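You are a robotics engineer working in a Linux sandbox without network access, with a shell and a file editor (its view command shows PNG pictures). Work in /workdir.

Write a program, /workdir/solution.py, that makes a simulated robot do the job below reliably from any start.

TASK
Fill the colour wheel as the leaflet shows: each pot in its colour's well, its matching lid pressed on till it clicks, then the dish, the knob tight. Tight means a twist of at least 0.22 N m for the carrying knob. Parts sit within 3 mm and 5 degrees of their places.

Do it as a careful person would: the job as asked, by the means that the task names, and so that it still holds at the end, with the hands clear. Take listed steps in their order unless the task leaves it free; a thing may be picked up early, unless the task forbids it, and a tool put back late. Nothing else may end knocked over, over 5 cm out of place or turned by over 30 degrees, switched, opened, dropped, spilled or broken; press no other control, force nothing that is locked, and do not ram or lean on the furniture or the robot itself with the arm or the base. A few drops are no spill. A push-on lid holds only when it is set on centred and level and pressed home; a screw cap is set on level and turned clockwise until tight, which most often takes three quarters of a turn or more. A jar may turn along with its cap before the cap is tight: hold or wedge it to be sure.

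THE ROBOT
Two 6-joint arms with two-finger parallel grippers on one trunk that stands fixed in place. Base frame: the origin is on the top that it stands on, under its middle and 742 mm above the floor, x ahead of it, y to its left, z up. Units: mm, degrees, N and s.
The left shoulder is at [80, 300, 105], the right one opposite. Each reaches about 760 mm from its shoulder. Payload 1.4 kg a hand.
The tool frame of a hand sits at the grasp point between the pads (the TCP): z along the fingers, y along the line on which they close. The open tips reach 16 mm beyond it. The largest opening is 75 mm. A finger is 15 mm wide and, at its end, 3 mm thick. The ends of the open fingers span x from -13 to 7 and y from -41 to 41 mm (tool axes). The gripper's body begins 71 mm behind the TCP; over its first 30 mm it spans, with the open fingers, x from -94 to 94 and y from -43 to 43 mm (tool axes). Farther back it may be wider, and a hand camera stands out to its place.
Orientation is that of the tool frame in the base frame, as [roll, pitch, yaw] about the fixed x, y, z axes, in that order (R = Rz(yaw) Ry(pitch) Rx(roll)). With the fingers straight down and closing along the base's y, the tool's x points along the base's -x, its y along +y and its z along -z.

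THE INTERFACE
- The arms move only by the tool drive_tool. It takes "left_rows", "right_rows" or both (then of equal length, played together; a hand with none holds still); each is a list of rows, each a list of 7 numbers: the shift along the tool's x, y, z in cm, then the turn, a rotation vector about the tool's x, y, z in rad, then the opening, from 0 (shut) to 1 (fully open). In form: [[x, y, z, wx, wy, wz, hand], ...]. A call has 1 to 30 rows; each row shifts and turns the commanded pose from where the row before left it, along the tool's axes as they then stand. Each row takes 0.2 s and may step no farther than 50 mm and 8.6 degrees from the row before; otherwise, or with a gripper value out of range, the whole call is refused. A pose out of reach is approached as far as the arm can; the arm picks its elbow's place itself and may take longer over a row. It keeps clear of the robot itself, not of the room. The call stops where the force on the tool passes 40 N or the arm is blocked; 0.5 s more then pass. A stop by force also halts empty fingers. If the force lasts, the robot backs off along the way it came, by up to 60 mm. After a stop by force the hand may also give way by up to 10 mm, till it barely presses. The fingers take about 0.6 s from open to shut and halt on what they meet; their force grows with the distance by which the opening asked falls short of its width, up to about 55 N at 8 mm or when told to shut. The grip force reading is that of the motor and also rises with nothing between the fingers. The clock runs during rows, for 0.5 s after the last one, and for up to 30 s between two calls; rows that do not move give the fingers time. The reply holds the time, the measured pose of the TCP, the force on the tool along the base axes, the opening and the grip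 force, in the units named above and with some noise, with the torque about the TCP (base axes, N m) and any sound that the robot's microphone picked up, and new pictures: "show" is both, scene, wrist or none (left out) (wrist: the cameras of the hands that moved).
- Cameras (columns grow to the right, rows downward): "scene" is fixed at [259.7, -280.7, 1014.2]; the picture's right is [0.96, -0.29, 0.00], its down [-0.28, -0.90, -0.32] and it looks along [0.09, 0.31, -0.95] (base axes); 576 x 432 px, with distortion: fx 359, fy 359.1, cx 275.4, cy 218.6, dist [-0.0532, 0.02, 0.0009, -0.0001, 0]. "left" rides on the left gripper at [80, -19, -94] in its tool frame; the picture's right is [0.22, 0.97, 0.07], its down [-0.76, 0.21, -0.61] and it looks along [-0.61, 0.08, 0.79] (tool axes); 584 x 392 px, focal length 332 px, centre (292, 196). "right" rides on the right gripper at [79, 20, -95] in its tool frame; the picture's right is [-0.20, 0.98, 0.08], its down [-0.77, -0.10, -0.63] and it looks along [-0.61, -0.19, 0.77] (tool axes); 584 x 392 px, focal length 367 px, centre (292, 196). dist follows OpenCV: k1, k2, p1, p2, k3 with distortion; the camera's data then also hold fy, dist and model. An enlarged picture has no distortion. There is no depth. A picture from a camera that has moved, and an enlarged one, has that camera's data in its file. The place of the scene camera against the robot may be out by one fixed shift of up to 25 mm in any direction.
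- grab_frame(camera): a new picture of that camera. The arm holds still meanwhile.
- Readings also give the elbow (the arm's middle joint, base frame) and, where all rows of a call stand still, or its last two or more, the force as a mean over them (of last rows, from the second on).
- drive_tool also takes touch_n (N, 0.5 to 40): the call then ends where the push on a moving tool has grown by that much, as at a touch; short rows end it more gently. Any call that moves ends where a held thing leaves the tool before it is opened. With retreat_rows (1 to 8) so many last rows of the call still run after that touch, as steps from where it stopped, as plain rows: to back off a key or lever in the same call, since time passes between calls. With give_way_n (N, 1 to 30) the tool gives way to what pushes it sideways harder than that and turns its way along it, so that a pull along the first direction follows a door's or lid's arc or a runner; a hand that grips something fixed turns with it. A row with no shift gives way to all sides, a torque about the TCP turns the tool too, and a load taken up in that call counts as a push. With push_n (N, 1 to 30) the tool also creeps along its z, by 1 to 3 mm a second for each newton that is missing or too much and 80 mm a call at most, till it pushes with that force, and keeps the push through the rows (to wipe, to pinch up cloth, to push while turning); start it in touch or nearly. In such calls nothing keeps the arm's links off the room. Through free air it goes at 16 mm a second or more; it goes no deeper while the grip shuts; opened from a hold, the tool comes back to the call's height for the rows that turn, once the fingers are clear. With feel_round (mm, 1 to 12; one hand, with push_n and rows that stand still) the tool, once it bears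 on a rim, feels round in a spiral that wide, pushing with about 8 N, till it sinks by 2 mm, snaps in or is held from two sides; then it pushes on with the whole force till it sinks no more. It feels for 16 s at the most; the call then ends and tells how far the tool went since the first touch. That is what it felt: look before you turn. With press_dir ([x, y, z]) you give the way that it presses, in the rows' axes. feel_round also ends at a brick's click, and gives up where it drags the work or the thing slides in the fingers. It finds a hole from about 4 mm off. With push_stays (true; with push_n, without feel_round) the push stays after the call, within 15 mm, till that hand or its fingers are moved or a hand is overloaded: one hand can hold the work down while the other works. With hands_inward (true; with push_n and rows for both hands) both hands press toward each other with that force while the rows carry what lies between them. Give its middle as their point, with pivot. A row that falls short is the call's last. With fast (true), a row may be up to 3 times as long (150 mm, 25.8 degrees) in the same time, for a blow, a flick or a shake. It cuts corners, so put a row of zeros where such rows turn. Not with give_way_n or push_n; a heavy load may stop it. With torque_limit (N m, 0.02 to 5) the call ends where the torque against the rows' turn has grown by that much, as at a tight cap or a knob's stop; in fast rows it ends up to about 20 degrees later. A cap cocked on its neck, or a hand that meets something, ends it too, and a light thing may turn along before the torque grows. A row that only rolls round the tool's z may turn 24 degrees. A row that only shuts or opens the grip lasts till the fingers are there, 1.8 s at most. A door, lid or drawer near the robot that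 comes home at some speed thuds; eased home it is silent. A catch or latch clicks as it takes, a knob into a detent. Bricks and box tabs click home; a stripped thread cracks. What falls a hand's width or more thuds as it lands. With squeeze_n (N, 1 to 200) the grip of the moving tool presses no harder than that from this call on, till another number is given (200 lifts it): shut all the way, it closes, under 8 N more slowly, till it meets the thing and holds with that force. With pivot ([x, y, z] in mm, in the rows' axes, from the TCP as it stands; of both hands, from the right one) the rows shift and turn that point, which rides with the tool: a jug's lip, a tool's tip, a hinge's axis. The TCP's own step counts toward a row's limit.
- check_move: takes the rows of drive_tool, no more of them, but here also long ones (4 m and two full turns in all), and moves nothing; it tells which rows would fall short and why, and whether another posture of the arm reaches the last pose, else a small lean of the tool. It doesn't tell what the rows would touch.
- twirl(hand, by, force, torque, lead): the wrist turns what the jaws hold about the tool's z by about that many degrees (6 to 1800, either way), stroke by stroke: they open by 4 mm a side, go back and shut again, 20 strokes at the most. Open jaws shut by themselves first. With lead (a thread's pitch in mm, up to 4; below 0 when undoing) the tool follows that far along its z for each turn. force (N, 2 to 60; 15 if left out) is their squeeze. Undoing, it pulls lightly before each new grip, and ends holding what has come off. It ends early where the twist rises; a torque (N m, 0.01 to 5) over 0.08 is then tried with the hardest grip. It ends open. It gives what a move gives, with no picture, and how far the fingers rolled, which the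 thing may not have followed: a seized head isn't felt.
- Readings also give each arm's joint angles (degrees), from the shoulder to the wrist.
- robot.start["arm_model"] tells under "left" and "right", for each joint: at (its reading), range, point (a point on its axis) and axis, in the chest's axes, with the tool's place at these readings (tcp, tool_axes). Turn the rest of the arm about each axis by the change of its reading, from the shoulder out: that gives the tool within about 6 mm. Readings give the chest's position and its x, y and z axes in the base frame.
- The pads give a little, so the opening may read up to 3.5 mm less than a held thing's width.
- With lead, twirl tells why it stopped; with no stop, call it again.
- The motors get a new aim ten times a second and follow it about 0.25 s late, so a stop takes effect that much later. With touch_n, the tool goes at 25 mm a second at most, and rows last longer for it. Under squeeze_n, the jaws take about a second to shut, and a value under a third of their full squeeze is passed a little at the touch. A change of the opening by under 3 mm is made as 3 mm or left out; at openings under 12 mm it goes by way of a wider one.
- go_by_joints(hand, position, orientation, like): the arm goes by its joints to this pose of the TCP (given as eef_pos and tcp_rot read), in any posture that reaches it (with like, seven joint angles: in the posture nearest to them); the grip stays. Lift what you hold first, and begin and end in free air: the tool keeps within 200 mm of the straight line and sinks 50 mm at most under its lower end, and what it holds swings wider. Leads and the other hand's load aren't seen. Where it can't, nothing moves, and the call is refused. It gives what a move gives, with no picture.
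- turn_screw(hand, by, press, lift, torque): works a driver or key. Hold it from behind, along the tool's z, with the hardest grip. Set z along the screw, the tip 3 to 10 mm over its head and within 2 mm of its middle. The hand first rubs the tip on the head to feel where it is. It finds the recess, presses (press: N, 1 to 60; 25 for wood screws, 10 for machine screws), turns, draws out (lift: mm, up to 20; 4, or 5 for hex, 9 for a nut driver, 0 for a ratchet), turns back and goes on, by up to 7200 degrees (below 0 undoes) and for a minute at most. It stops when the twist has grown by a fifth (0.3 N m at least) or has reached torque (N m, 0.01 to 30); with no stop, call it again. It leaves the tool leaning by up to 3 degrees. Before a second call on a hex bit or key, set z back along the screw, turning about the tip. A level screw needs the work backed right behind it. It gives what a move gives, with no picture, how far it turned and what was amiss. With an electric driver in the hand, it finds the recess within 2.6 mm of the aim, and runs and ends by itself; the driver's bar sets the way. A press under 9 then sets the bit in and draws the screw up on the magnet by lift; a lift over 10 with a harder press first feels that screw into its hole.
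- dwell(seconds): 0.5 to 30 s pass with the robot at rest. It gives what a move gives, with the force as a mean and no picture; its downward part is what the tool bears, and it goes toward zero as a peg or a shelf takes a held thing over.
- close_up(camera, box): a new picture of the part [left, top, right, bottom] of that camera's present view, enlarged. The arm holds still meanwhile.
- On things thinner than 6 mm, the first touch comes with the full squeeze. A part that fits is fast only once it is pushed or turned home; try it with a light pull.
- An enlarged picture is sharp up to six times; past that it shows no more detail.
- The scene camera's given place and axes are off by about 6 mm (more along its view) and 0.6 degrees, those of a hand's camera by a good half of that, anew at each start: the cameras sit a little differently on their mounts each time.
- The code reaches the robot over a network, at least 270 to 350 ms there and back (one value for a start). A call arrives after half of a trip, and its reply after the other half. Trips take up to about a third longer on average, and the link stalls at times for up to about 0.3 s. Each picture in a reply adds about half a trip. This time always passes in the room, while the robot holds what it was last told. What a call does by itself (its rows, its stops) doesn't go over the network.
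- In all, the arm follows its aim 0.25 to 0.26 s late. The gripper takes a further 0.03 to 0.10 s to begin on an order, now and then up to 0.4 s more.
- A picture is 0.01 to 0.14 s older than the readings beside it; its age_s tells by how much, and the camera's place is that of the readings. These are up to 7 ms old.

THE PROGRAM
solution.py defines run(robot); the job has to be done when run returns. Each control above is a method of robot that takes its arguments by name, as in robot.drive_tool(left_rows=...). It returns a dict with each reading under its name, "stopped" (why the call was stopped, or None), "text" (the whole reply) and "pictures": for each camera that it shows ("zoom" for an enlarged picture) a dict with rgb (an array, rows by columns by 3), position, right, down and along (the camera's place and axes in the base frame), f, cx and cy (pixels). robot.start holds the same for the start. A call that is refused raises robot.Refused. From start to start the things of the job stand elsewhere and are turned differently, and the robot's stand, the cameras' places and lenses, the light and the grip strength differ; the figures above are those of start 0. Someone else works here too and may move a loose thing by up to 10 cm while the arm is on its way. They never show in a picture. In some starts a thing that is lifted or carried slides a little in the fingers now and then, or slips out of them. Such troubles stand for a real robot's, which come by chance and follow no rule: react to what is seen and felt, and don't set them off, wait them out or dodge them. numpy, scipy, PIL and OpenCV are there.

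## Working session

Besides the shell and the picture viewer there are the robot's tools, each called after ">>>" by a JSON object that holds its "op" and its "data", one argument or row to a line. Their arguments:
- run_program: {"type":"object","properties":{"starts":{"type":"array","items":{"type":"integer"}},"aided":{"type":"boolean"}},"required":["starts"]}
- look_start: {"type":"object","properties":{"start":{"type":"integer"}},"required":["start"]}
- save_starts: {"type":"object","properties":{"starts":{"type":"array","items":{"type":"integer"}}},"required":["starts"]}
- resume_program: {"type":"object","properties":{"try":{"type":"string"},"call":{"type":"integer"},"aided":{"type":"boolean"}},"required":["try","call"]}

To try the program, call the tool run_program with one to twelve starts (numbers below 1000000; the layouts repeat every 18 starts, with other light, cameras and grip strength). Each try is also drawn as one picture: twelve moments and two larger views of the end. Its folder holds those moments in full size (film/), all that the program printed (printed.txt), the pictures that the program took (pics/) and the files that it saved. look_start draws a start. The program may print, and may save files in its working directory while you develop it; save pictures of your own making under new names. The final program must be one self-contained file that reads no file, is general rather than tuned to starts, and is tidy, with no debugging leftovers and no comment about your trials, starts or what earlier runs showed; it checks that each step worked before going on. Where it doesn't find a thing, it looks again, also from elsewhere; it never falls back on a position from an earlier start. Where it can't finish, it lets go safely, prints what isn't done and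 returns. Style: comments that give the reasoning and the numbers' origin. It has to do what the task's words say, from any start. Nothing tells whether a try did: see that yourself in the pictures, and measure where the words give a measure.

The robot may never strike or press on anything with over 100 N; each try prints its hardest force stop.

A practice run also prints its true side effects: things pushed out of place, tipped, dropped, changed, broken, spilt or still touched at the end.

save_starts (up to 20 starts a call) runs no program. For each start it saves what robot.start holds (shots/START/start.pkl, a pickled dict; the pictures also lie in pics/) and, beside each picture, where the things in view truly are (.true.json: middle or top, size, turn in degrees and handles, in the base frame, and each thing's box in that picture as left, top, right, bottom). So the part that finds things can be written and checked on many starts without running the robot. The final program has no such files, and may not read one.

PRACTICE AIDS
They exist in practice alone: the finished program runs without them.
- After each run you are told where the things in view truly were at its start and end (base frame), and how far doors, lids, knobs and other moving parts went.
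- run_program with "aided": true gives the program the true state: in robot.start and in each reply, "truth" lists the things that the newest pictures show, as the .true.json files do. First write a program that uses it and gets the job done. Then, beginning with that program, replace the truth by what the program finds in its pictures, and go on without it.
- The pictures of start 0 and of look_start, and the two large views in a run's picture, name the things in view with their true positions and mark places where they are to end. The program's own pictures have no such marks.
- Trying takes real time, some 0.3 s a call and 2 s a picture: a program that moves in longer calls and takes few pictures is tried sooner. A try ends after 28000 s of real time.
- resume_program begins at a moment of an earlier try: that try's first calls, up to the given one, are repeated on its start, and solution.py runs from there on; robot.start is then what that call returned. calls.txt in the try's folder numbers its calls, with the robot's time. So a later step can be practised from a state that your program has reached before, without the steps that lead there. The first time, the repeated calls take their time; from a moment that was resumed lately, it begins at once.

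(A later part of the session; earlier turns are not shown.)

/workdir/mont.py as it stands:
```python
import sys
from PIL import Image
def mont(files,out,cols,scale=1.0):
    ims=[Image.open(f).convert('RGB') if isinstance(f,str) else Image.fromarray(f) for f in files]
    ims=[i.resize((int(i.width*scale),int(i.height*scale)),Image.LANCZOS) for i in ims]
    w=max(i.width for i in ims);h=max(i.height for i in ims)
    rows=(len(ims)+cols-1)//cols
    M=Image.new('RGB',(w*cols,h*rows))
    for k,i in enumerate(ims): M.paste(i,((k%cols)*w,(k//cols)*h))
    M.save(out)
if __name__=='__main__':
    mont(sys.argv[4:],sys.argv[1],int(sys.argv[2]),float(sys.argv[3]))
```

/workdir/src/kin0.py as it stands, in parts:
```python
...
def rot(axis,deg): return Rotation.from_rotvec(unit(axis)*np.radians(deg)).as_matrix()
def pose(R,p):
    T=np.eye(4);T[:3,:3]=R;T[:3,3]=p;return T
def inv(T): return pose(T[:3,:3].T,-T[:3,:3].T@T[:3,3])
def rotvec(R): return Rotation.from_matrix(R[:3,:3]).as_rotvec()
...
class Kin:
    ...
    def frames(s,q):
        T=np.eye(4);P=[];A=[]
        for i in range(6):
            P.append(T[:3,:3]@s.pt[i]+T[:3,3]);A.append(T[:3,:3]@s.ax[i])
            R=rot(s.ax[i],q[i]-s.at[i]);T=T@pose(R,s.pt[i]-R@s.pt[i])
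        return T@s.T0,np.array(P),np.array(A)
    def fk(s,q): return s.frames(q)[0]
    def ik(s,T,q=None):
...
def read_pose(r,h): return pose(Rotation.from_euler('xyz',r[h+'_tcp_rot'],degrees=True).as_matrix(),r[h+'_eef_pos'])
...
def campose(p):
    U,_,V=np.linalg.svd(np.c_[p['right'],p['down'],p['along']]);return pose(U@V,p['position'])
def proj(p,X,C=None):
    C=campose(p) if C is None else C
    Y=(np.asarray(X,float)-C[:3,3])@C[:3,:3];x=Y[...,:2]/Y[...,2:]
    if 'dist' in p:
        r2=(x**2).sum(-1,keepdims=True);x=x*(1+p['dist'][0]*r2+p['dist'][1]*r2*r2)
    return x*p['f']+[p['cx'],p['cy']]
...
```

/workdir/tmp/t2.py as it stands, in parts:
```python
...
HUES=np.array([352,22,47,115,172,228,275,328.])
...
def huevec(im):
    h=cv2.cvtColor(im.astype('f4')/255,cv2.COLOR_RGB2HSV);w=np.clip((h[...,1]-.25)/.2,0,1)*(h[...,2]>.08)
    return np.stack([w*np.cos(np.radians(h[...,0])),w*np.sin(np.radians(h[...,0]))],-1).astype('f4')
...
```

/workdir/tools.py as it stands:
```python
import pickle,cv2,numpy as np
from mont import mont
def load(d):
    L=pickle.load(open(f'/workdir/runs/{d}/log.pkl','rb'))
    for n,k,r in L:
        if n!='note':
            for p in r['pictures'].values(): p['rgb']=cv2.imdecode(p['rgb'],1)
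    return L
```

View /workdir/tmp/a.png

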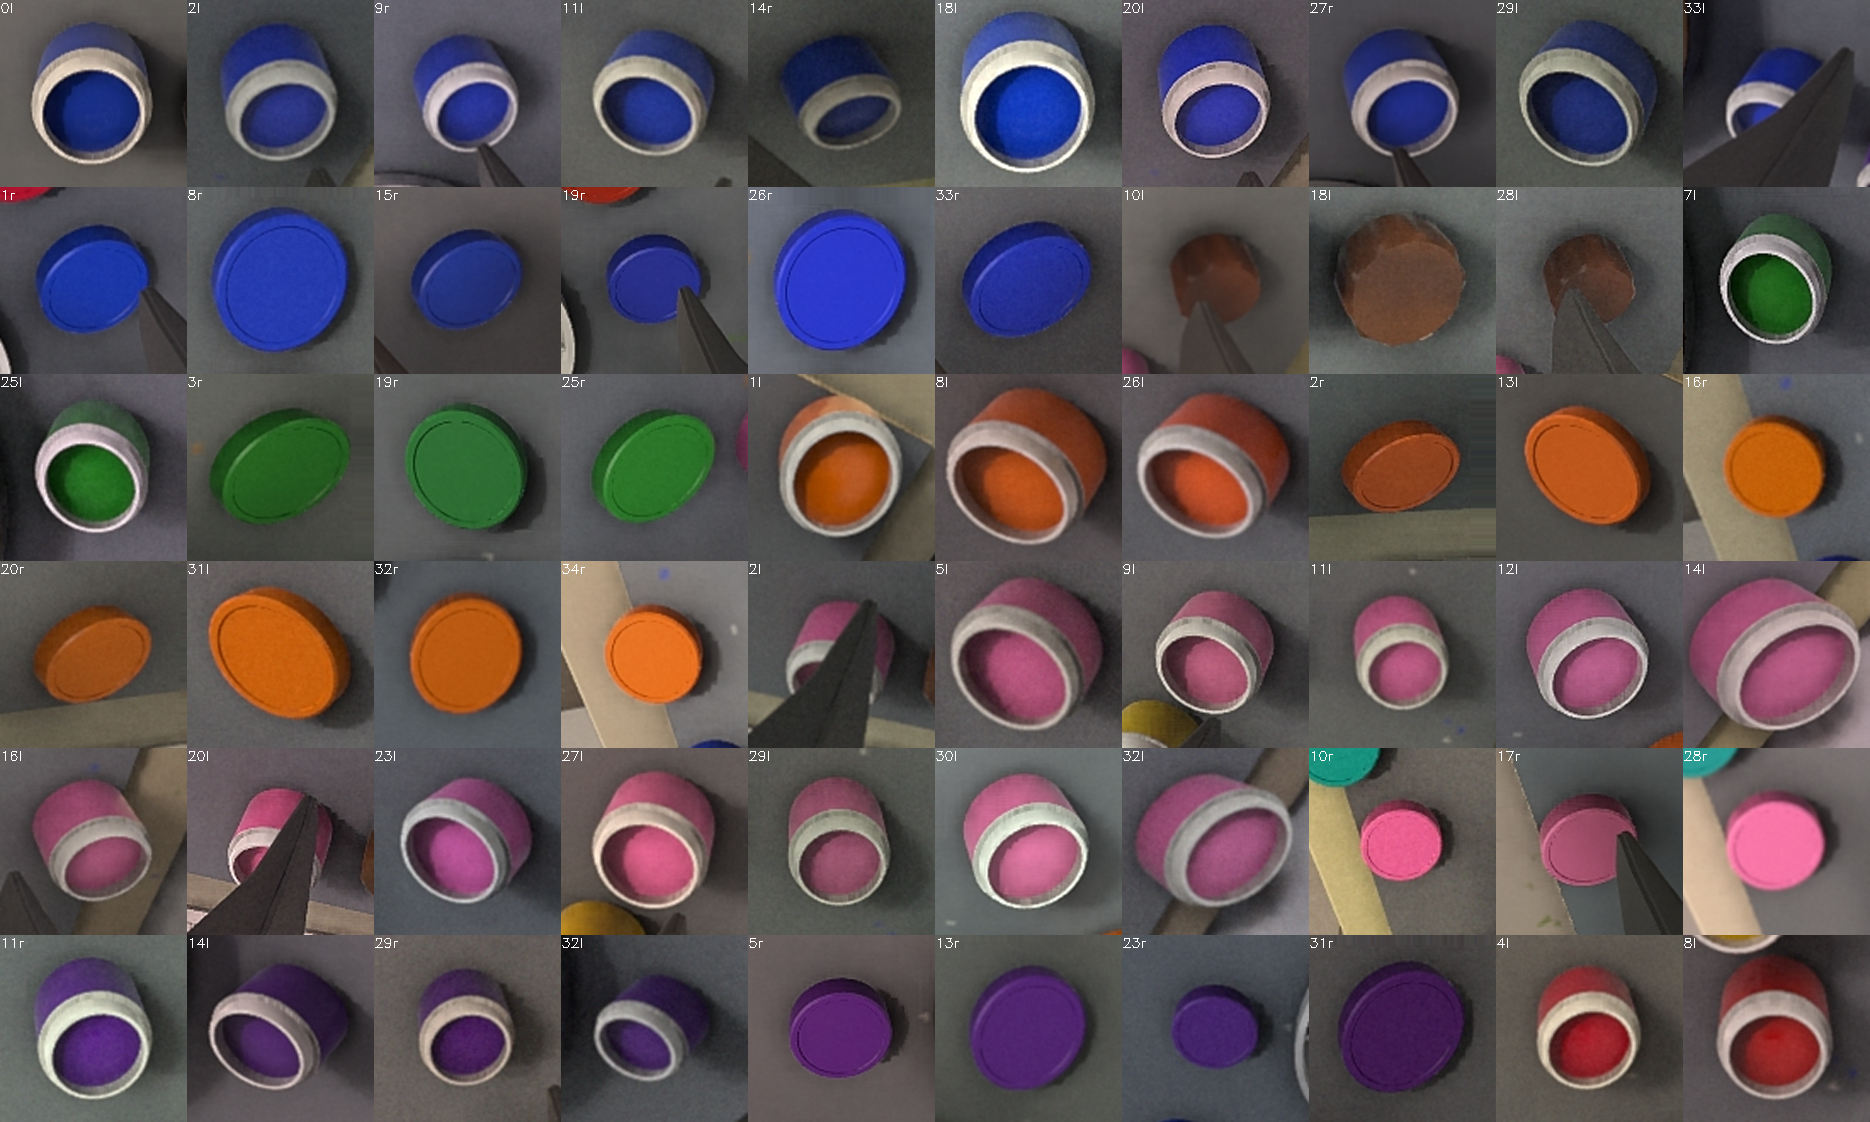

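```bash
cd /workdir; cat > tmp/t4.py <<'E'
import sys;sys.path[:0]=['/workdir','/workdir/src','/workdir/tmp']
from t2 import *
from scipy.ndimage import gaussian_filter1d as g1
from scipy.optimize import least_squares
def samp(im,u):
    sh=u.shape[:-1];u=u.reshape(-1,sh[-1],2).astype('f4')
    return cv2.remap(im,u[...,0],u[...,1],cv2.INTER_LINEAR,borderMode=cv2.BORDER_REPLICATE).reshape(*sh,-1)
def pj(p,T,P):
    Y=P@T[:3,:3].T+T[:3,3];return Y[...,:2]/Y[...,2:]*p['f']+[p['cx']-.5,p['cy']-.5]
def step(T,d): return T@pose(Rotation.from_rotvec(d[3:6]).as_matrix(),d[:3])
def model(dm):
    Rw,rw,Ro=dm;P=[];D=[];K=[]
    for k in range(8):
        R=rot([0,0,1],-45*k)
        for t in np.arange(24)*np.pi/12: P.append(R@[Rw+rw*np.cos(t),rw*np.sin(t),0]);D.append(R@[-np.sin(t),np.cos(t),0]);K.append(k)
        R=rot([0,0,1],-45*k+22.5)
        for r in np.arange(32,105,5): P.append(R@[r,0,0]);D.append(R@[1,0,0]);K.append(8)
        for t in np.radians(np.arange(4,42,3)): P.append(R@[Ro*np.cos(t),Ro*np.sin(t),0]);D.append(R@[-np.sin(t),np.cos(t),0]);K.append(8)
    return np.array(P),np.array(D),np.array(K)
CH=cv2.cvtColor(np.stack([HUES,0*HUES+1,0*HUES+1],-1)[None].astype('f4'),cv2.COLOR_HSV2RGB)[0];CH-=CH.mean(1,keepdims=True);CH/=np.linalg.norm(CH,axis=1,keepdims=True)
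def coarse(p,T):
    a,b=np.meshgrid(*[np.arange(-120,121,3.)]*2);t=-np.degrees(np.arctan2(b,a));k=np.round(t/45).astype(int);r=np.hypot(a,b);d=np.radians(t-45*k)
    m=(r>25)&(r<108)&(np.hypot(r*np.cos(d)-81,r*np.sin(d))>21);h=np.radians(HUES[k%8]);Tm=np.stack([m*np.cos(h),m*np.sin(h)],-1).astype('f4');P=np.stack([a,b,0*a],-1)
    H=huevec(p['rgb'])
    a,b=np.meshgrid(*[np.arange(-210,211,3.)]*2);S=cv2.matchTemplate(samp(H,pj(p,T,np.stack([a,b,0*a],-1))),Tm,cv2.TM_CCOEFF);j,i=np.unravel_index(S.argmax(),S.shape);T=step(T,[3*i-90,3*j-90,0,0,0,0])
    for sg in(3,1.2):
        f=lambda d:cv2.GaussianBlur(samp(H,pj(p,step(T,d*[1,1,1,.01,.01,.01]),P))-Tm,(0,0),sg)[r<114].ravel()
        for it in range(8):
            e=f(np.zeros(6));Jm=np.stack([f(x)-e for x in np.eye(6)],1);w=1/(1+(e/.25)**2)
            T=step(T,-np.linalg.solve(Jm.T@(Jm*w[:,None])+.001*np.eye(6),Jm.T@(w*e))*[1,1,1,.01,.01,.01])
    return T
def fine(p,T,dm,free=False,reaches=(6,3,2)):
    im=p['rgb'].astype('f4');dm=np.array(dm,float)
    for L in reaches:
        P,D,K=model(dm);u=pj(p,T,P);t=pj(p,T,P+D*.1)-u;n=np.c_[t[:,1],-t[:,0]];n/=np.linalg.norm(n,axis=1,keepdims=True)
        s=np.arange(-L-4,L+4.1,.5);pr=samp(im,u[:,None]+n[:,None]*s[:,None])
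        sc=np.where((K==8)[:,None],-g1(pr.min(-1),2.,order=2)*4,-g1((pr*CH[K%8][:,None]).sum(-1),1.5,order=1))[:,7:-7];s=s[7:-7]
        i=sc[:,1:-1].argmax(1)+1;I=np.arange(len(i));a,b,c=sc[I,i-1],sc[I,i],sc[I,i+1];ok=(b>2)&(b>a)&(b>c)&(u.min(1)>3)&(u[:,0]<im.shape[1]-3)&(u[:,1]<im.shape[0]-3)
        v=u+n*(s[i]+.25*(a-c)/np.minimum(a-2*b+c,-1e-6))[:,None]
        def f(d): return ((pj(p,step(T,d),model(dm+np.r_[0,d[6:]])[0] if free else P)-v)*n).sum(1)[ok]
        R=least_squares(f,np.zeros(8 if free else 6),loss='cauchy',f_scale=L/6);T=step(T,R.x)
        if free: dm[1:]+=R.x[6:]
    g=abs(R.fun)<1
    return T,dm,g.sum()/len(P),R.fun[g].std(),(P[ok][g],v[ok][g],n[ok][g])
if __name__=='__main__':
  for run in('006_start10','006_start28'):
    L=load(run);W=pose(rot([0,0,1],3),[491,71,30]);out=[]
    for n,kw,r in L[1:]:
        if n=='note' or not r['pictures']: continue
        (c,p),=r['pictures'].items()
        if c=='zoom':
            if abs(proj(p,W[:3,3])-[288,217]).max()>20: continue
        T=coarse(p,inv(campose(p))@W);T,dm,fr,sd,obs=fine(p,T,[81,21,109.5],True)
        C=W@inv(T);print(c,np.round(dm,2),round(fr,2),round(sd,2),np.round(C[:3,3]-p['position'],1),np.round(np.degrees(rotvec(C@inv(campose(p)))),1))
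        out.append((c,r,T,obs))
    pickle.dump((L[0][2],out),open(f'tmp/{run}.pkl','wb'))
E
time python3 tmp/t4.py
```

```text
zoom [ 81.    21.26 108.82] 0.94 0.32 [-18.1 -18.6   1.8] [-0.1  0.3 -0.5]
left [ 81.    20.93 108.73] 0.82 0.31 [-12.2   9.4  12.3] [-0.8 -3.3  0.6]
left [ 81.    20.97 108.84] 0.92 0.28 [-14.2   6.7   6.5] [-0.8 -3.2  0.5]
left [ 81.    20.96 108.81] 0.94 0.27 [-12.5   6.    4.2] [-0.6 -3.5  0.6]
left [ 81.    21.08 108.79] 0.85 0.3 [-18.8  -0.3   6.7] [-1.9 -2.9  0.4]
left [ 81.    21.05 108.73] 0.89 0.29 [-16.    0.1   1.7] [-1.3 -3.2  0.2]
left [ 81.    20.95 108.75] 0.96 0.27 [-15.    3.8   2. ] [-0.5 -3.5  0.2]
left [ 81.    21.05 108.83] 0.89 0.29 [-18.9  -1.2   1.1] [-1.9 -2.8  0.4]
left [ 81.    21.04 108.95] 0.89 0.28 [-20.9  -4.3   0.3] [-1.9 -2.9  0.4]
left [ 81.    21.1  108.87] 0.91 0.31 [-18.9  -3.2   0.6] [-0.9 -3.4  0.2]
left [ 81.    21.04 108.85] 0.86 0.29 [-20.   -7.2   3.7] [-1.2 -3.2  0.4]
left [ 81.    21.   108.79] 0.94 0.29 [-21.8  -3.6   7.4] [-0.1 -3.5  0.3]
left [ 81.    21.11 108.8 ] 0.91 0.31 [-20.   -4.5  10.5] [-0.1 -3.5  0.5]
left [ 81.    21.02 108.96] 0.92 0.27 [-19.1 -12.4   5.6] [-1.8 -2.9  0.4]
left [ 81.    21.   108.99] 0.9 0.23 [-18.9 -15.6  11.2] [-1.5 -3.2  0.1]
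right [ 81.    21.14 108.96] 0.93 0.21 [ 6.4 -0.6  7.3] [-5.2  0.4  0.8]
right [ 81.    21.05 108.94] 0.93 0.23 [  0.9 -11.4   1.4] [-3.6  1.9  0.5]
right [ 81.    21.14 108.98] 0.93 0.2 [  3.9 -11.1   5.8] [-3.7  1.9  0.6]
right [ 81.    21.07 109.03] 0.87 0.2 [  2.2 -10.2   6.7] [-3.5  1.6  1.2]
right [ 81.    21.14 108.95] 0.92 0.23 [  3.6 -11.1   7.3] [-3.6  2.3  0.8]
right [ 81.    21.04 109.04] 0.93 0.21 [  2.5 -11.8   7.7] [-4.3  1.6  0.9]
right [ 81.    21.04 109.04] 0.94 0.22 [  2.4 -13.    5.8] [-4.9  1.2  0.7]
right [ 81.    21.11 109.07] 0.91 0.21 [ 1.  -9.6  5.2] [-3.7  1.8  1. ]
right [ 81.    21.05 109.05] 0.95 0.22 [  0.6 -10.3   2.2] [-5.2  0.3  1. ]
right [ 81.    21.09 109.  ] 0.95 0.22 [  0.1 -10.8   2.3] [-4.4  1.7  0.9]
right [ 81.    21.16 108.95] 0.97 0.23 [-0.  -8.8  1.3] [-4.3  1.7  1.1]
right [ 81.    21.07 108.98] 0.96 0.23 [  0.5 -10.6  -1.2] [-5.3  0.3  1. ]
right [ 81.    21.16 108.77] 0.96 0.23 [  2.1  -1.3 -12.5] [-4.4  1.9  0.9]
right [ 81.    21.14 108.92] 0.8 0.2 [ 6.2 -1.7 -5.8] [-2.3  2.4  0.9]
zoom [ 81.    21.26 108.89] 0.96 0.28 [-20.7 -14.    7.5] [-0.2  0.8  0.4]
left [ 81.    21.11 108.79] 0.79 0.23 [-17.1   8.   18.3] [-0.7 -3.5  0.2]
left [ 81.    21.16 108.96] 0.9 0.18 [-13.9   7.   11.9] [-0.7 -3.8  0.3]
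left [ 81.    21.2  108.82] 0.82 0.2 [-22.4  -4.2  12. ] [-1.9 -2.9  0. ]
left [ 81.    21.19 108.9 ] 0.84 0.22 [-16.4  -0.4   9.3] [-1.5 -3.5 -0.2]
left [ 81.    21.16 108.87] 0.96 0.19 [-15.2   5.    9.6] [-0.5 -3.8 -0. ]
left [ 81.    21.18 108.87] 0.89 0.2 [-20.9  -3.6   8.4] [-1.8 -3.   0.1]
left [ 81.    21.16 108.93] 0.86 0.2 [-21.8  -6.6   7.4] [-1.9 -3.1 -0. ]
left [ 81.    21.2  108.88] 0.89 0.22 [-18.   -1.3   8.3] [-0.7 -3.7 -0. ]
left [ 81.    21.18 108.9 ] 0.92 0.19 [-20.9  -7.4   9.5] [-1.5 -3.3  0.2]
left [ 81.    21.2  108.88] 0.83 0.19 [-21.1  -4.4  10.4] [-1.  -3.6  0. ]
left [ 81.    21.2  108.89] 0.92 0.2 [-22.9   3.1  11.9] [ 0.2 -3.8  0.2]
left [ 81.    21.22 108.83] 0.86 0.21 [-20.4   3.   14.8] [ 0.2 -3.8  0.6]
left [ 81.    21.21 108.95] 0.91 0.19 [-20.3  -9.9  12.5] [-1.5 -3.1  0.2]
left [ 81.    21.2  108.99] 0.89 0.19 [-20.2 -12.1  18.1] [-1.2 -3.3 -0.1]
right [ 81.    20.72 108.95] 0.93 0.25 [  8.7 -11.3   2.2] [-2.9  2.2  0.2]
right [ 81.    20.79 109.08] 0.82 0.27 [ 9.8 -5.6  4.6] [-4.1  1.6  0.1]
right [ 81.    20.81 108.97] 0.78 0.21 [10.2 -2.9  7.7] [-4.1  1.1  1. ]
right [ 81.    20.79 108.85] 0.71 0.23 [ 9.9 -2.2  8. ] [-4.8  0.7  0.8]
right [ 81.    20.74 108.92] 0.94 0.27 [  7.7 -10.5   4.4] [-3.7  1.9  0.6]
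right [ 81.    20.76 109.01] 0.87 0.24 [ 7.3 -0.7 11.5] [-5.2  0.3  0.3]
right [ 81.    20.83 108.95] 0.77 0.32 [  5.7 -13.2   8.2] [-3.7  2.4  0.7]
right [ 81.    20.64 108.98] 0.76 0.24 [ 7.4 -9.5 13.1] [-4.7  1.2  0.6]
right [ 81.    20.91 109.04] 0.79 0.24 [ 8.4 -3.  13.6] [-5.  -0.1  0.9]
right [ 81.    20.88 109.12] 0.93 0.26 [ 6.8 -8.4 12.6] [-5.   1.1  0.9]
right [ 81.    20.81 108.96] 0.9 0.3 [  2.8 -15.5   6.4] [-4.4  1.6  1. ]
right [ 81.    21.19 108.76] 0.85 0.35 [-7.7 -8.6 -6.3] [-4.2  2.6  1.3]
right [ 81.    20.97 108.88] 0.88 0.31 [ -5.2  -9.5 -15.9] [-5.3  0.9  0.8]
right [ 81.    21.05 108.93] 0.82 0.33 [ -5.   -4.7 -11. ] [-4.5  1.5  1.1]
real	0m28.955s
user	0m28.904s
sys	0m0.191s
```

```bash
cd /workdir; cat > tmp/t5.py <<'E'
import sys;sys.path[:0]=['/workdir','/workdir/src','/workdir/tmp']
from t4 import *
np.set_printoptions(precision=2,suppress=True,linewidth=170)
def grav(F,P,A):
    pts=[(1,(P[1]+P[2])/2,1.4),(2,(P[2]+P[3])/2,1.0),(3,(P[3]+P[4])/2,.45),(4,P[5],.4),(5,F[:3,:3]@[-44,0,-80]+F[:3,3],.6)]
    return np.array([sum(np.cross(x-P[i],[0,0,-m*9.81e-3])@A[i] for j,x,m in pts if j>=i) for i in range(6)])
for run in('006_start10','006_start28'):
  st,out=pickle.load(open(f'tmp/{run}.pkl','rb'));Lg=load(run)
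  for h in('left','right'):
    K=Kin(st['arm_model'][h],np.array([0,0,105.]));V=[]
    cmds={Lg[i-1][2]['time_s']:x[2][1] for i,x in enumerate(Lg) if x[0]=='note'}
    for c,r,T,obs in out:
        if c!=h: continue
        M=read_pose(r,h);q=K.ik(M,np.array(r[h+'_joint angles'])[J]);
        if q is None:q=np.array(r[h+'_joint angles'])[J]
        qc=K.ik(cmds[r['time_s']],q)
        F,P,A=K.frames(q);V.append((r['pictures'][h],q,grav(F,P,A),inv(F)@campose(r['pictures'][h]),obs,T,qc-q))
    for name,sig in(('off',[2]*6+[1e-5]*6+[1e-5]*6),('off+g',[2]*6+[1]*6+[1e-5]*6),('off+g+bl',[2]*6+[1]*6+[1]*6)):
        sig=np.r_[sig,[3]*3,[.006]*3,[.5,.5,10,1e-5,1e-5,.05],.003,.01]
        def Ts(x):
            W=step(pose(rot([0,0,1],3),[491,71,30]),x[24:30]);W[:3,:3]*=217/222*(1+x[30])*111/110
            return [inv(step(K.fk(q+x[:6]+x[6:12]*g+x[12:18]*np.tanh(g/.02))@X,x[18:24]))@W for p,q,g,X,o,T,e in V]
        def f(x):
            return np.r_[np.concatenate([((pj({**v[0],'f':v[0]['f']*(1+x[31])},T,v[4][0])-v[4][1])*v[4][2]).sum(1) for v,T in zip(V,Ts(x))])/5,x/sig]
        R=least_squares(f,np.zeros(32),x_scale=sig);print(run,h,name,'rms px',(R.fun[:-32].std()*5).round(2));
        if name!='off':print('  ',R.x[:18],R.x[18:21],np.degrees(R.x[21:24]),R.x[24:27],R.x[30:]*100)
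    if h=='left' and run=='006_start10':
      for v,T in zip(V,Ts(R.x)):
        T=T.copy();s=np.linalg.norm(T[:3,0]);T[:3,:3]/=s;M=v[5].copy();M[:3,3]*=s;print(v[1].round(),v[6],T[:3,:3].T@(M[:3,3]-T[:3,3]),np.degrees(rotvec(inv(T)@M)))
E
time python3 tmp/t5.py
```

```text
006_start10 left off rms px 0.88
006_start10 left off+g rms px 0.73
   [ 0.95 -2.74  0.79 -2.34  0.44 -0.28  0.    0.16  0.06 -0.52  0.13  0.    0.   -0.    0.   -0.   -0.    0.  ] [ 2.38  0.85 -6.18] [-0.18  0.06 -0.03] [ 1.09 -0.64 10.05] [-1.86 -0.7 ]
006_start10 left off+g+bl rms px 0.73
   [ 0.95 -2.22  1.16 -2.06  0.44 -0.28 -0.    0.16 -0.03 -0.42  0.41  0.    0.   -0.56  0.29 -0.51 -0.06  0.18] [ 2.42  0.9  -6.45] [-0.17  0.06 -0.02] [ 1.04 -0.61  9.19] [-1.8  -0.67]
[ 16.  -1.  97.  47.  90. -84.] [-0.06 -0.09 -0.03 -0.69  0.41 -0.81] [ 0.83 -2.54 -1.47] [ 0.09 -0.37 -0.21]
[ 21.  -8. 108.  45.  93. -50.] [ 0.24 -0.22 -0.05 -0.48  0.69  0.86] [ 1.8  -2.17 -0.9 ] [-0.13 -0.56 -0.06]
[ 22.  -6. 105.  57.  75. -49.] [-0.18  0.02 -0.6   1.14 -0.93  0.32] [ 0.83 -3.4  -0.9 ] [-0.45 -0.23 -0.24]
[ 44.  18.  66.  78. 124. -46.] [ 0.11  0.38 -0.66  0.74  1.    0.59] [ 1.39 -0.75 -1.27] [-0.    0.42 -0.25]
[ 40.   3.  94.  69.  86. -33.] [-0.29 -0.32  0.22 -0.7  -0.76  0.65] [ 2.4  -0.83 -0.93] [-0.6   0.21 -0.01]
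[ 19.   2.  93.  64.  76. -25.] [ 0.09  0.02 -0.08 -0.69 -0.47  0.76] [ 1.99 -0.83 -1.17] [-0.29 -0.14  0.17]
[ 45.   5.  97.  60. 115. -15.] [ 0.23  0.06  0.12 -0.34  0.75  0.5 ] [ 1.78 -1.57 -1.21] [-0.13  0.07 -0.21]
[ 45.  10.  81.  80. 117.   4.] [-0.33 -0.27  0.22  0.06  0.59  0.06] [ 1.49  0.05 -1.17] [ 0.07  0.27 -0.22]
[28. 10. 88. 64. 85. 16.] [-0.18 -0.25  0.09 -0.43 -0.7   0.38] [ 2.05 -0.03 -1.29] [-0.24  0.13  0.11]
[35. 13. 80. 64. 84. 46.] [ 0.1  -0.18  0.03 -0.42 -0.4   0.71] [ 1.99 -0.87 -1.36] [-0.2   0.16 -0.  ]
[ 11.  -4. 104.  48.  59.  62.] [-0.33 -0.15  0.06 -0.44 -0.89  0.37] [ 1.62  0.56 -2.21] [ 0.04 -0.31  0.3 ]
[13. 17. 70. 58. 58. 72.] [-0.03  0.28 -0.6   0.97 -0.72  0.41] [ 1.24 -0.6  -2.58] [0.02 0.15 0.04]
[ 43.   7.  91.  64. 106.  74.] [-0.42 -0.61  0.4   0.64  0.33  0.06] [ 1.29  0.48 -1.16] [ 0.13  0.11 -0.03]
[ 41.  24.  61.  83.  94. 105.] [ 0.06  0.12  0.    0.48 -0.41  0.73] [ 1.94  1.93 -1.74] [0.24 0.68 0.17]
006_start10 right off rms px 0.94
006_start10 right off+g rms px 0.73
   [-0.65  2.22 -0.93  2.1   1.03 -0.91 -0.   -0.07  0.12  0.67  0.42  0.   -0.    0.   -0.    0.   -0.    0.  ] [ 0.22 -2.12  2.9 ] [ 0.17 -0.21 -0.22] [-0.16 -0.12 -9.92] [-0.11  0.16]
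006_start10 right off+g+bl rms px 0.73
   [-0.65  1.78 -0.85  1.71  1.03 -0.91  0.   -0.07  0.13  0.65  0.46  0.   -0.    0.45 -0.21  0.43 -0.01  0.21] [ 0.19 -2.15  2.94] [ 0.17 -0.21 -0.22] [-0.15 -0.1  -9.88] [-0.13  0.17]
006_start28 left off rms px 0.93
006_start28 left off+g rms px 0.76
   [ 0.98 -3.1  -0.46 -2.09  0.55 -0.59  0.    0.2   0.27 -0.75  0.3  -0.01  0.   -0.   -0.   -0.   -0.   -0.  ] [ 2.14  7.16 -7.98] [-0.4   0.06 -0.02] [ 1.24 -0.73 11.1 ] [-2.1  -0.82]
006_start28 left off+g+bl rms px 0.72
   [ 0.97 -2.54  0.28 -1.91  0.56 -0.6   0.    0.2   0.16 -0.57  1.09 -0.01 -0.   -0.63  0.07 -0.48 -0.16 -0.44] [ 2.26  7.02 -8.3 ] [-0.36  0.07 -0.01] [ 1.17 -0.69  9.97] [-2.03 -0.74]
006_start28 right off rms px 1.89
006_start28 right off+g rms px 1.79
   [-0.32  2.59 -1.2   3.16  1.32 -0.49 -0.   -0.01 -0.1   0.91 -0.01 -0.01  0.    0.   -0.    0.    0.   -0.  ] [-5.15 -6.24 -5.49] [-0.14 -0.14  0.01] [  0.09   0.07 -12.01] [0.07 2.11]
006_start28 right off+g+bl rms px 1.78
   [-0.33  2.11 -1.42  2.6   1.3  -0.51  0.   -0.01 -0.03  0.89 -0.31 -0.01  0.    0.53 -0.36  0.75  0.08 -0.24] [-5.01 -6.52 -5.26] [-0.16 -0.15 -0.02] [  0.16   0.13 -11.49] [-0.05  2.2 ]
real	0m6.990s
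user	0m12.674s
sys	0m0.136s
```

```bash
cd /workdir; cat > tmp/t6.py <<'E'
import sys;sys.path[:0]=['/workdir','/workdir/src','/workdir/tmp']
from t4 import *
np.set_printoptions(precision=2,suppress=True,linewidth=190)
def grav(F,P,A):
    pts=[(1,(P[1]+P[2])/2,1.4),(2,(P[2]+P[3])/2,1.0),(3,(P[3]+P[4])/2,.45),(4,P[5],.4),(5,F[:3,:3]@[-44,0,-80]+F[:3,3],.6)]
    return np.array([sum(np.cross(x-P[i],[0,0,-m*9.81e-3])@A[i] for j,x,m in pts if j>=i) for i in range(6)])
G=dict(off=[2]*6,g=[1]*6,bl=[.5]*6,fr=[.5]*6,gain=[.02]*6,cam=[3]*3+[.006]*3,tool=[3]*3+[.05]*3,base=[5]*3+[.03]*3,wz=[1,1,10,.03],s=[.003],f=[.01],k=[.05],pp=[3,3])
for run in sys.argv[1:]:
  st,out=pickle.load(open(f'tmp/{run}.pkl','rb'));Lg=load(run)
  for h in('left','right'):
    K=Kin(st['arm_model'][h],np.array([0,0,105.]));V=[]
    cmds={Lg[i-1][2]['time_s']:x[2][1] for i,x in enumerate(Lg) if x[0]=='note'}
    for c,r,T,obs in out:
        if c!=h: continue
        M=read_pose(r,h);q=K.ik(M,np.array(r[h+'_joint angles'])[J]);
        if q is None:q=np.array(r[h+'_joint angles'])[J]
        qc=K.ik(cmds[r['time_s']],q)
        F,P,A=K.frames(q);V.append((r['pictures'][h],q,grav(F,P,A),inv(F)@campose(r['pictures'][h]),obs,T,qc-q))
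    B=pose(np.eye(3),K.pt[0])
    for use in('tool','base','base tool','base tool k pp','base tool g','base tool gain','base tool fr','base tool bl','base tool g gain fr bl k pp'):
        use=('off cam wz s f '+use).split();sig=np.concatenate([G[k] for k in use])
        def un(x):
            d={k:np.zeros(len(v)) for k,v in G.items()};i=0
            for k in use: d[k]=x[i:i+len(G[k])];i+=len(G[k])
            return d
        def f(x):
            d=un(x);W=step(pose(rot([0,0,1],3),[491,71,28]),np.r_[d['wz'][:3],0,0,d['wz'][3]]);W[:3,:3]*=217/222*(1+d['s'][0])*111/110;o=[]
            for p,q,g,X,ob,T,e in V:
                T=inv(step(step(step(B,d['base'])@inv(B)@K.fk(q+d['off']+d['g']*g+d['bl']*np.tanh(g/.02)+d['fr']*np.tanh(e/.2)+d['gain']*(q-K.at)),d['tool'])@X,d['cam']))@W
                Y=ob[0]@T[:3,:3].T+T[:3,3];y=Y[:,:2]/Y[:,2:];y=y*(1+d['f']+d['k']*(y*y).sum(1,keepdims=True))*p['f']+[291.5,195.5]+d['pp']
                o.append(((y-ob[1])*ob[2]).sum(1)/5)
            return np.r_[np.concatenate(o),x/sig]
        R=least_squares(f,0*sig,x_scale=sig);print(run,h,use[5:],'rms px',(R.fun[:-len(sig)].std()*5).round(2));
        if len(use)>10 or use[5:]==['base','tool']:
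            d=un(R.x)
            for k in('cam','tool','base'): d[k][3:]*=57.3
            for k in('gain','s','f','k'): d[k]*=100
            print('   ',*[f'{k}{d[k]}' for k in use])
E
export OMP_NUM_THREADS=1; time python3 tmp/t6.py 006_start10 006_start28
```

```text
006_start10 left ['tool'] rms px 0.78
006_start10 left ['base'] rms px 0.63
006_start10 left ['base', 'tool'] rms px 0.63
    off[ 0.37  0.48  0.56 -3.94  0.23 -0.13] cam[ 1.   -0.69 -3.01  0.02  0.03  0.  ] wz[ 0.48 -0.23  0.42 -0.02] s[-0.43] f[-0.32] base[-12.21   5.11  -0.11   0.07  -0.68  -0.27] tool[ 2.68  0.44 -1.83  0.01 -0.01 -0.05]
006_start10 left ['base', 'tool', 'k', 'pp'] rms px 0.62
006_start10 left ['base', 'tool', 'g'] rms px 0.62
006_start10 left ['base', 'tool', 'gain'] rms px 0.6
006_start10 left ['base', 'tool', 'fr'] rms px 0.61
006_start10 left ['base', 'tool', 'bl'] rms px 0.63
006_start10 left ['base', 'tool', 'g', 'gain', 'fr', 'bl', 'k', 'pp'] rms px 0.55
    off[ 0.3  -0.43 -0.28 -2.49  0.29 -0.08] cam[ 0.84 -1.46 -2.2   0.05  0.03  0.  ] wz[ 0.33 -0.14  3.8  -0.02] s[-0.15] f[-0.46] base[-8.45  3.16 -0.95 -0.07 -0.96 -0.22] tool[ 2.7   0.35 -0.73  0.13  0.24 -0.09] g[ 0.    0.03  0.13 -0.31 -0.08  0.  ] gain[ 0.63  0.39  0.01 -0.55 -1.27 -0.22] fr[-0.03  0.01  0.01 -0.02  0.15 -0.08] bl[-0.   -0.03 -0.02 -0.16  0.08  0.01] k[0.2] pp[-0.51 -1.38]
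006_start10 right ['tool'] rms px 0.87
006_start10 right ['base'] rms px 0.71
006_start10 right ['base', 'tool'] rms px 0.71
    off[-0.35  0.93  0.47  2.93  0.81 -0.57] cam[-0.77  0.22 -0.47 -0.   -0.02  0.  ] wz[-0.27 -0.16 -0.06 -0.01] s[-0.39] f[0.17] base[ 6.5   4.38  0.01 -0.61 -0.84 -0.26] tool[ 0.32 -0.76 -0.51  0.03 -0.06 -0.64]
006_start10 right ['base', 'tool', 'k', 'pp'] rms px 0.68
006_start10 right ['base', 'tool', 'g'] rms px 0.59
006_start10 right ['base', 'tool', 'gain'] rms px 0.58
006_start10 right ['base', 'tool', 'fr'] rms px 0.48
006_start10 right ['base', 'tool', 'bl'] rms px 0.71
006_start10 right ['base', 'tool', 'g', 'gain', 'fr', 'bl', 'k', 'pp'] rms px 0.38
    off[-0.3   0.72  0.05  2.96  1.   -0.44] cam[-0.54 -0.58  0.43  0.02 -0.01 -0.  ] wz[-0.17 -0.08 -0.98 -0.02] s[-0.01] f[-0.04] base[ 4.11  2.23  0.25 -0.42 -0.9  -0.23] tool[ 0.28 -0.48  0.7  -0.13  0.14 -0.57] g[-0.    0.09 -0.13  0.57 -0.04  0.  ] gain[ 0.08 -0.42  0.79  0.27  0.11 -0.22] fr[-0.16 -0.03  0.   -0.09 -0.04 -0.03] bl[-0.    0.05  0.    0.18  0.08  0.02] k[0.54] pp[ 0.39 -0.47]
006_start28 left ['tool'] rms px 0.79
006_start28 left ['base'] rms px 0.63
006_start28 left ['base', 'tool'] rms px 0.63
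    off[ 0.39  0.3   0.58 -4.13  0.36 -0.28] cam[ 1.1   2.64 -3.98 -0.08  0.03  0.  ] wz[ 0.53 -0.26 -0.44 -0.02] s[-0.53] f[-0.39] base[-13.69   5.8    0.11   0.23  -0.47  -0.29] tool[ 0.81  0.6  -4.74  0.02 -0.11  0.16]
006_start28 left ['base', 'tool', 'k', 'pp'] rms px 0.62
006_start28 left ['base', 'tool', 'g'] rms px 0.62
006_start28 left ['base', 'tool', 'gain'] rms px 0.61
006_start28 left ['base', 'tool', 'fr'] rms px 0.59
006_start28 left ['base', 'tool', 'bl'] rms px 0.62
006_start28 left ['base', 'tool', 'g', 'gain', 'fr', 'bl', 'k', 'pp'] rms px 0.51
    off[ 0.24 -0.54 -1.17 -1.82  0.24 -0.23] cam[ 0.94  1.41 -3.03 -0.04  0.03  0.  ] wz[ 0.39 -0.18  5.75 -0.02] s[-0.15] f[-0.35] base[-10.09   4.05  -1.44  -0.03  -1.24  -0.18] tool[ 1.08  0.54 -3.27 -0.01  0.3   0.09] g[ 0.    0.12  0.03  0.32  0.24 -0.  ] gain[ 0.68  0.53  1.35  0.31 -1.97 -0.18] fr[-0.07 -0.04 -0.03 -0.04  0.1  -0.03] bl[ 0.   -0.03 -0.07 -0.11 -0.1  -0.05] k[0.63] pp[ 0.06 -1.81]
006_start28 right ['tool'] rms px 1.88
006_start28 right ['base'] rms px 1.86
006_start28 right ['base', 'tool'] rms px 1.85
    off[-0.07  3.5  -1.33  3.83  1.4  -0.5 ] cam[-2.74 -2.15 -4.3   0.1  -0.12 -0.  ] wz[-0.15 -0.07 -4.4  -0.02] s[0.38] f[1.73] base[ 3.74  1.91  1.1   0.46 -1.33 -0.05] tool[ 5.17 -1.54 -1.35  0.16 -0.51  0.07]
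006_start28 right ['base', 'tool', 'k', 'pp'] rms px 1.85
006_start28 right ['base', 'tool', 'g'] rms px 1.71
006_start28 right ['base', 'tool', 'gain'] rms px 1.55
006_start28 right ['base', 'tool', 'fr'] rms px 1.39
006_start28 right ['base', 'tool', 'bl'] rms px 1.83
006_start28 right ['base', 'tool', 'g', 'gain', 'fr', 'bl', 'k', 'pp'] rms px 1.14
    off[ 0.39  4.15 -3.69  3.56  1.76 -0.36] cam[-3.07 -4.22 -0.35  0.14 -0.1   0.  ] wz[ 0.18  0.18 -6.07 -0.02] s[-0.13] f[1.51] base[-4.35 -4.73  1.52 -0.49 -0.29  0.29] tool[ 3.84 -1.87  2.82  0.   -0.09  0.58] g[ 0.   -0.15  0.03  1.67  1.18 -0.  ] gain[-1.56  3.76  2.64  1.31 -0.53 -0.3 ] fr[ 0.28 -0.27  0.08  0.13  0.36 -0.85] bl[ 0.    0.26 -0.23  0.22  0.11 -0.01] k[1.63] pp[-0.51 -0.45]
real	0m29.319s
user	0m29.155s
sys	0m0.135s
```

```bash
cd /workdir; cat >> tmp/t6.py <<'E'
        if use[5:]==['base']:
            d=un(R.x);s=217/222*(1+d['s'][0])*111/110;W=step(pose(rot([0,0,1],3),[491,71,28]),np.r_[d['wz'][:3],0,0,d['wz'][3]])
            for p,q,g,X,ob,T,e in V:
                F=step(B,d['base'])@inv(B)@K.fk(q+d['off']);T=T.copy();T[:3,3]*=s;Ft=W@inv(T)@inv(step(X,d['cam']));F0=K.fk(q)
                print(q.round(),Ft[:3,3]-F0[:3,3],'res',Ft[:3,3]-F[:3,3],np.degrees(rotvec(Ft@inv(F))),p['age_s'])
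E
sed -i "s/for use in('tool'.*/for use in('base',):/" tmp/t6.py; export OMP_NUM_THREADS=1; python3 tmp/t6.py 006_start28; python3 mont.py tmp/a.png 4 0.8 $(ls runs/006_start28/pics/*right.png | tail -8)
```

```text
006_start28 left ['base'] rms px 0.63
[ 16.  -1.  98.  47.  90. -85.] [-3.41  0.63  8.19] res [-0.19  2.64  0.14] [-0.45  0.3   0.13] 0.115
[ 22.  -5. 104.  57.  74. -49.] [-2.18  0.4   3.96] res [-0.61  2.89  1.15] [0.02 0.1  0.2 ] 0.1
[ 45.  18.  65.  79. 124. -46.] [-8.85 -6.37  2.13] res [-1.71  1.5   1.09] [-0.18  0.05  0.05] 0.107
[ 40.   3.  94.  68.  86. -32.] [-5.52 -5.05  0.41] res [-1.71  1.43  1.26] [ 0.19 -0.08 -0.16] 0.099
[ 19.   2.  93.  64.  76. -25.] [-2.71 -1.26  2.55] res [-1.69  0.91  1.27] [ 0.07  0.13 -0.14] 0.102
[ 45.   5.  97.  60. 115. -15.] [-7.04 -5.55  1.48] res [-1.18  1.37  1.12] [-0.12  0.09  0.04] 0.09
[ 45.  10.  81.  80. 116.   4.] [-7.3  -7.03 -0.84] res [-2.04  0.59  0.91] [-0.17 -0.    0.03] 0.099
[28. 10. 88. 65. 85. 16.] [-4.29 -4.6   1.22] res [-1.67 -0.47  1.56] [ 0.17  0.07 -0.1 ] 0.117
[ 40.   2.  89.  73. 111.  35.] [-5.84 -6.56  1.27] res [-1.73  0.15  1.02] [-0.16  0.11  0.09] 0.107
[35. 13. 79. 64. 84. 46.] [-7.76 -6.35  2.37] res [-2.69 -0.56  1.41] [ 0.23  0.06 -0.17] 0.116
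[ 11.  -4. 104.  48.  59.  61.] [-6.15 -0.44  4.22] res [-0.92 -0.66  1.85] [-0.01  0.29 -0.15] 0.107
[13. 17. 70. 59. 58. 72.] [-5.78 -1.12  5.62] res [0.34 0.53 2.35] [0.06 0.25 0.18] 0.094
[ 43.   7.  92.  64. 106.  74.] [-6.44 -7.65  2.11] res [-0.65 -0.66  1.04] [-0.06  0.15  0.08] 0.104
[ 41.  24.  61.  83.  94. 106.] [-7.99 -9.55  2.74] res [-1.86 -1.76  2.16] [ 0.17 -0.09 -0.15] 0.1
006_start28 right ['base'] rms px 1.86
[  21.   17.   82.   58.   68. -101.] [ -6.3   -4.55 -11.46] res [-3.25  1.74  0.93] [-0.31 -1.45 -0.64] 0.094
[ 40.   8.  95.  31. 104. -97.] [ -1.    -2.97 -18.4 ] res [-2.81  1.41 -4.48] [-0.05 -0.87 -0.33] 0.106
[ 47.  14.  79.  76. 111. -94.] [ -3.67  -4.88 -10.31] res [-4.    0.99 -6.22] [ 0.56 -0.72 -0.23] 0.114
[ 55.   9.  96.  59. 123. -82.] [ -0.23  -3.77 -12.93] res [-1.76  1.09 -9.94] [ 0.35 -0.36 -0.28] 0.102
[ 31.   6.  93.  48.  85. -77.] [ -4.51  -2.06 -13.7 ] res [-3.36  4.58 -2.56] [-0.27 -0.98 -0.1 ] 0.106
[ 59.  21.  74.  55. 134. -74.] [  2.84  -0.41 -12.45] res [ 1.04  2.04 -5.44] [ 0.14 -0.32 -0.45] 0.104
[ 28.  25.  66.  62.  93. -44.] [-1.22 -2.78 -9.44] res [1.83 4.57 1.18] [-0.32 -0.61  0.  ] 0.123
[ 49.  29.  53.  79. 121. -40.] [ 3.08 -2.84 -7.89] res [ 2.93  2.97 -2.53] [ 0.19 -0.17 -0.47] 0.096
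[ 64.  33.  64.  84. 130. -38.] [ 5.31 -0.57 -6.69] res [ 2.78  3.89 -6.36] [ 0.52 -0.11 -0.61] 0.1
[ 52.  25.  75.  67. 123. -37.] [ 2.38 -2.1  -7.96] res [ 1.64  4.63 -4.72] [ 0.05  0.   -0.25] 0.097
[ 40.  19.  69.  73.  83. -12.] [ 1.93 -4.68 -9.37] res [ 3.32  3.42 -1.61] [-0.12 -0.37  0.19] 0.1
[38. 50. 26. 80. 71. 46.] [ -0.84  -7.81 -20.6 ] res [ 0.78 -0.08 -4.31] [0.23 0.46 0.63] 0.106
[ 60.  50.  21.  75. 108.  80.] [  8.48 -12.37 -20.47] res [ 6.77 -3.71  0.74] [0.43 0.65 0.47] 0.105
[47. 18. 83. 50. 82. 91.] [  5.18 -11.35 -21.04] res [ 3.91 -4.71 -4.4 ] [ 0.66 -0.07  0.55] 0.108
```

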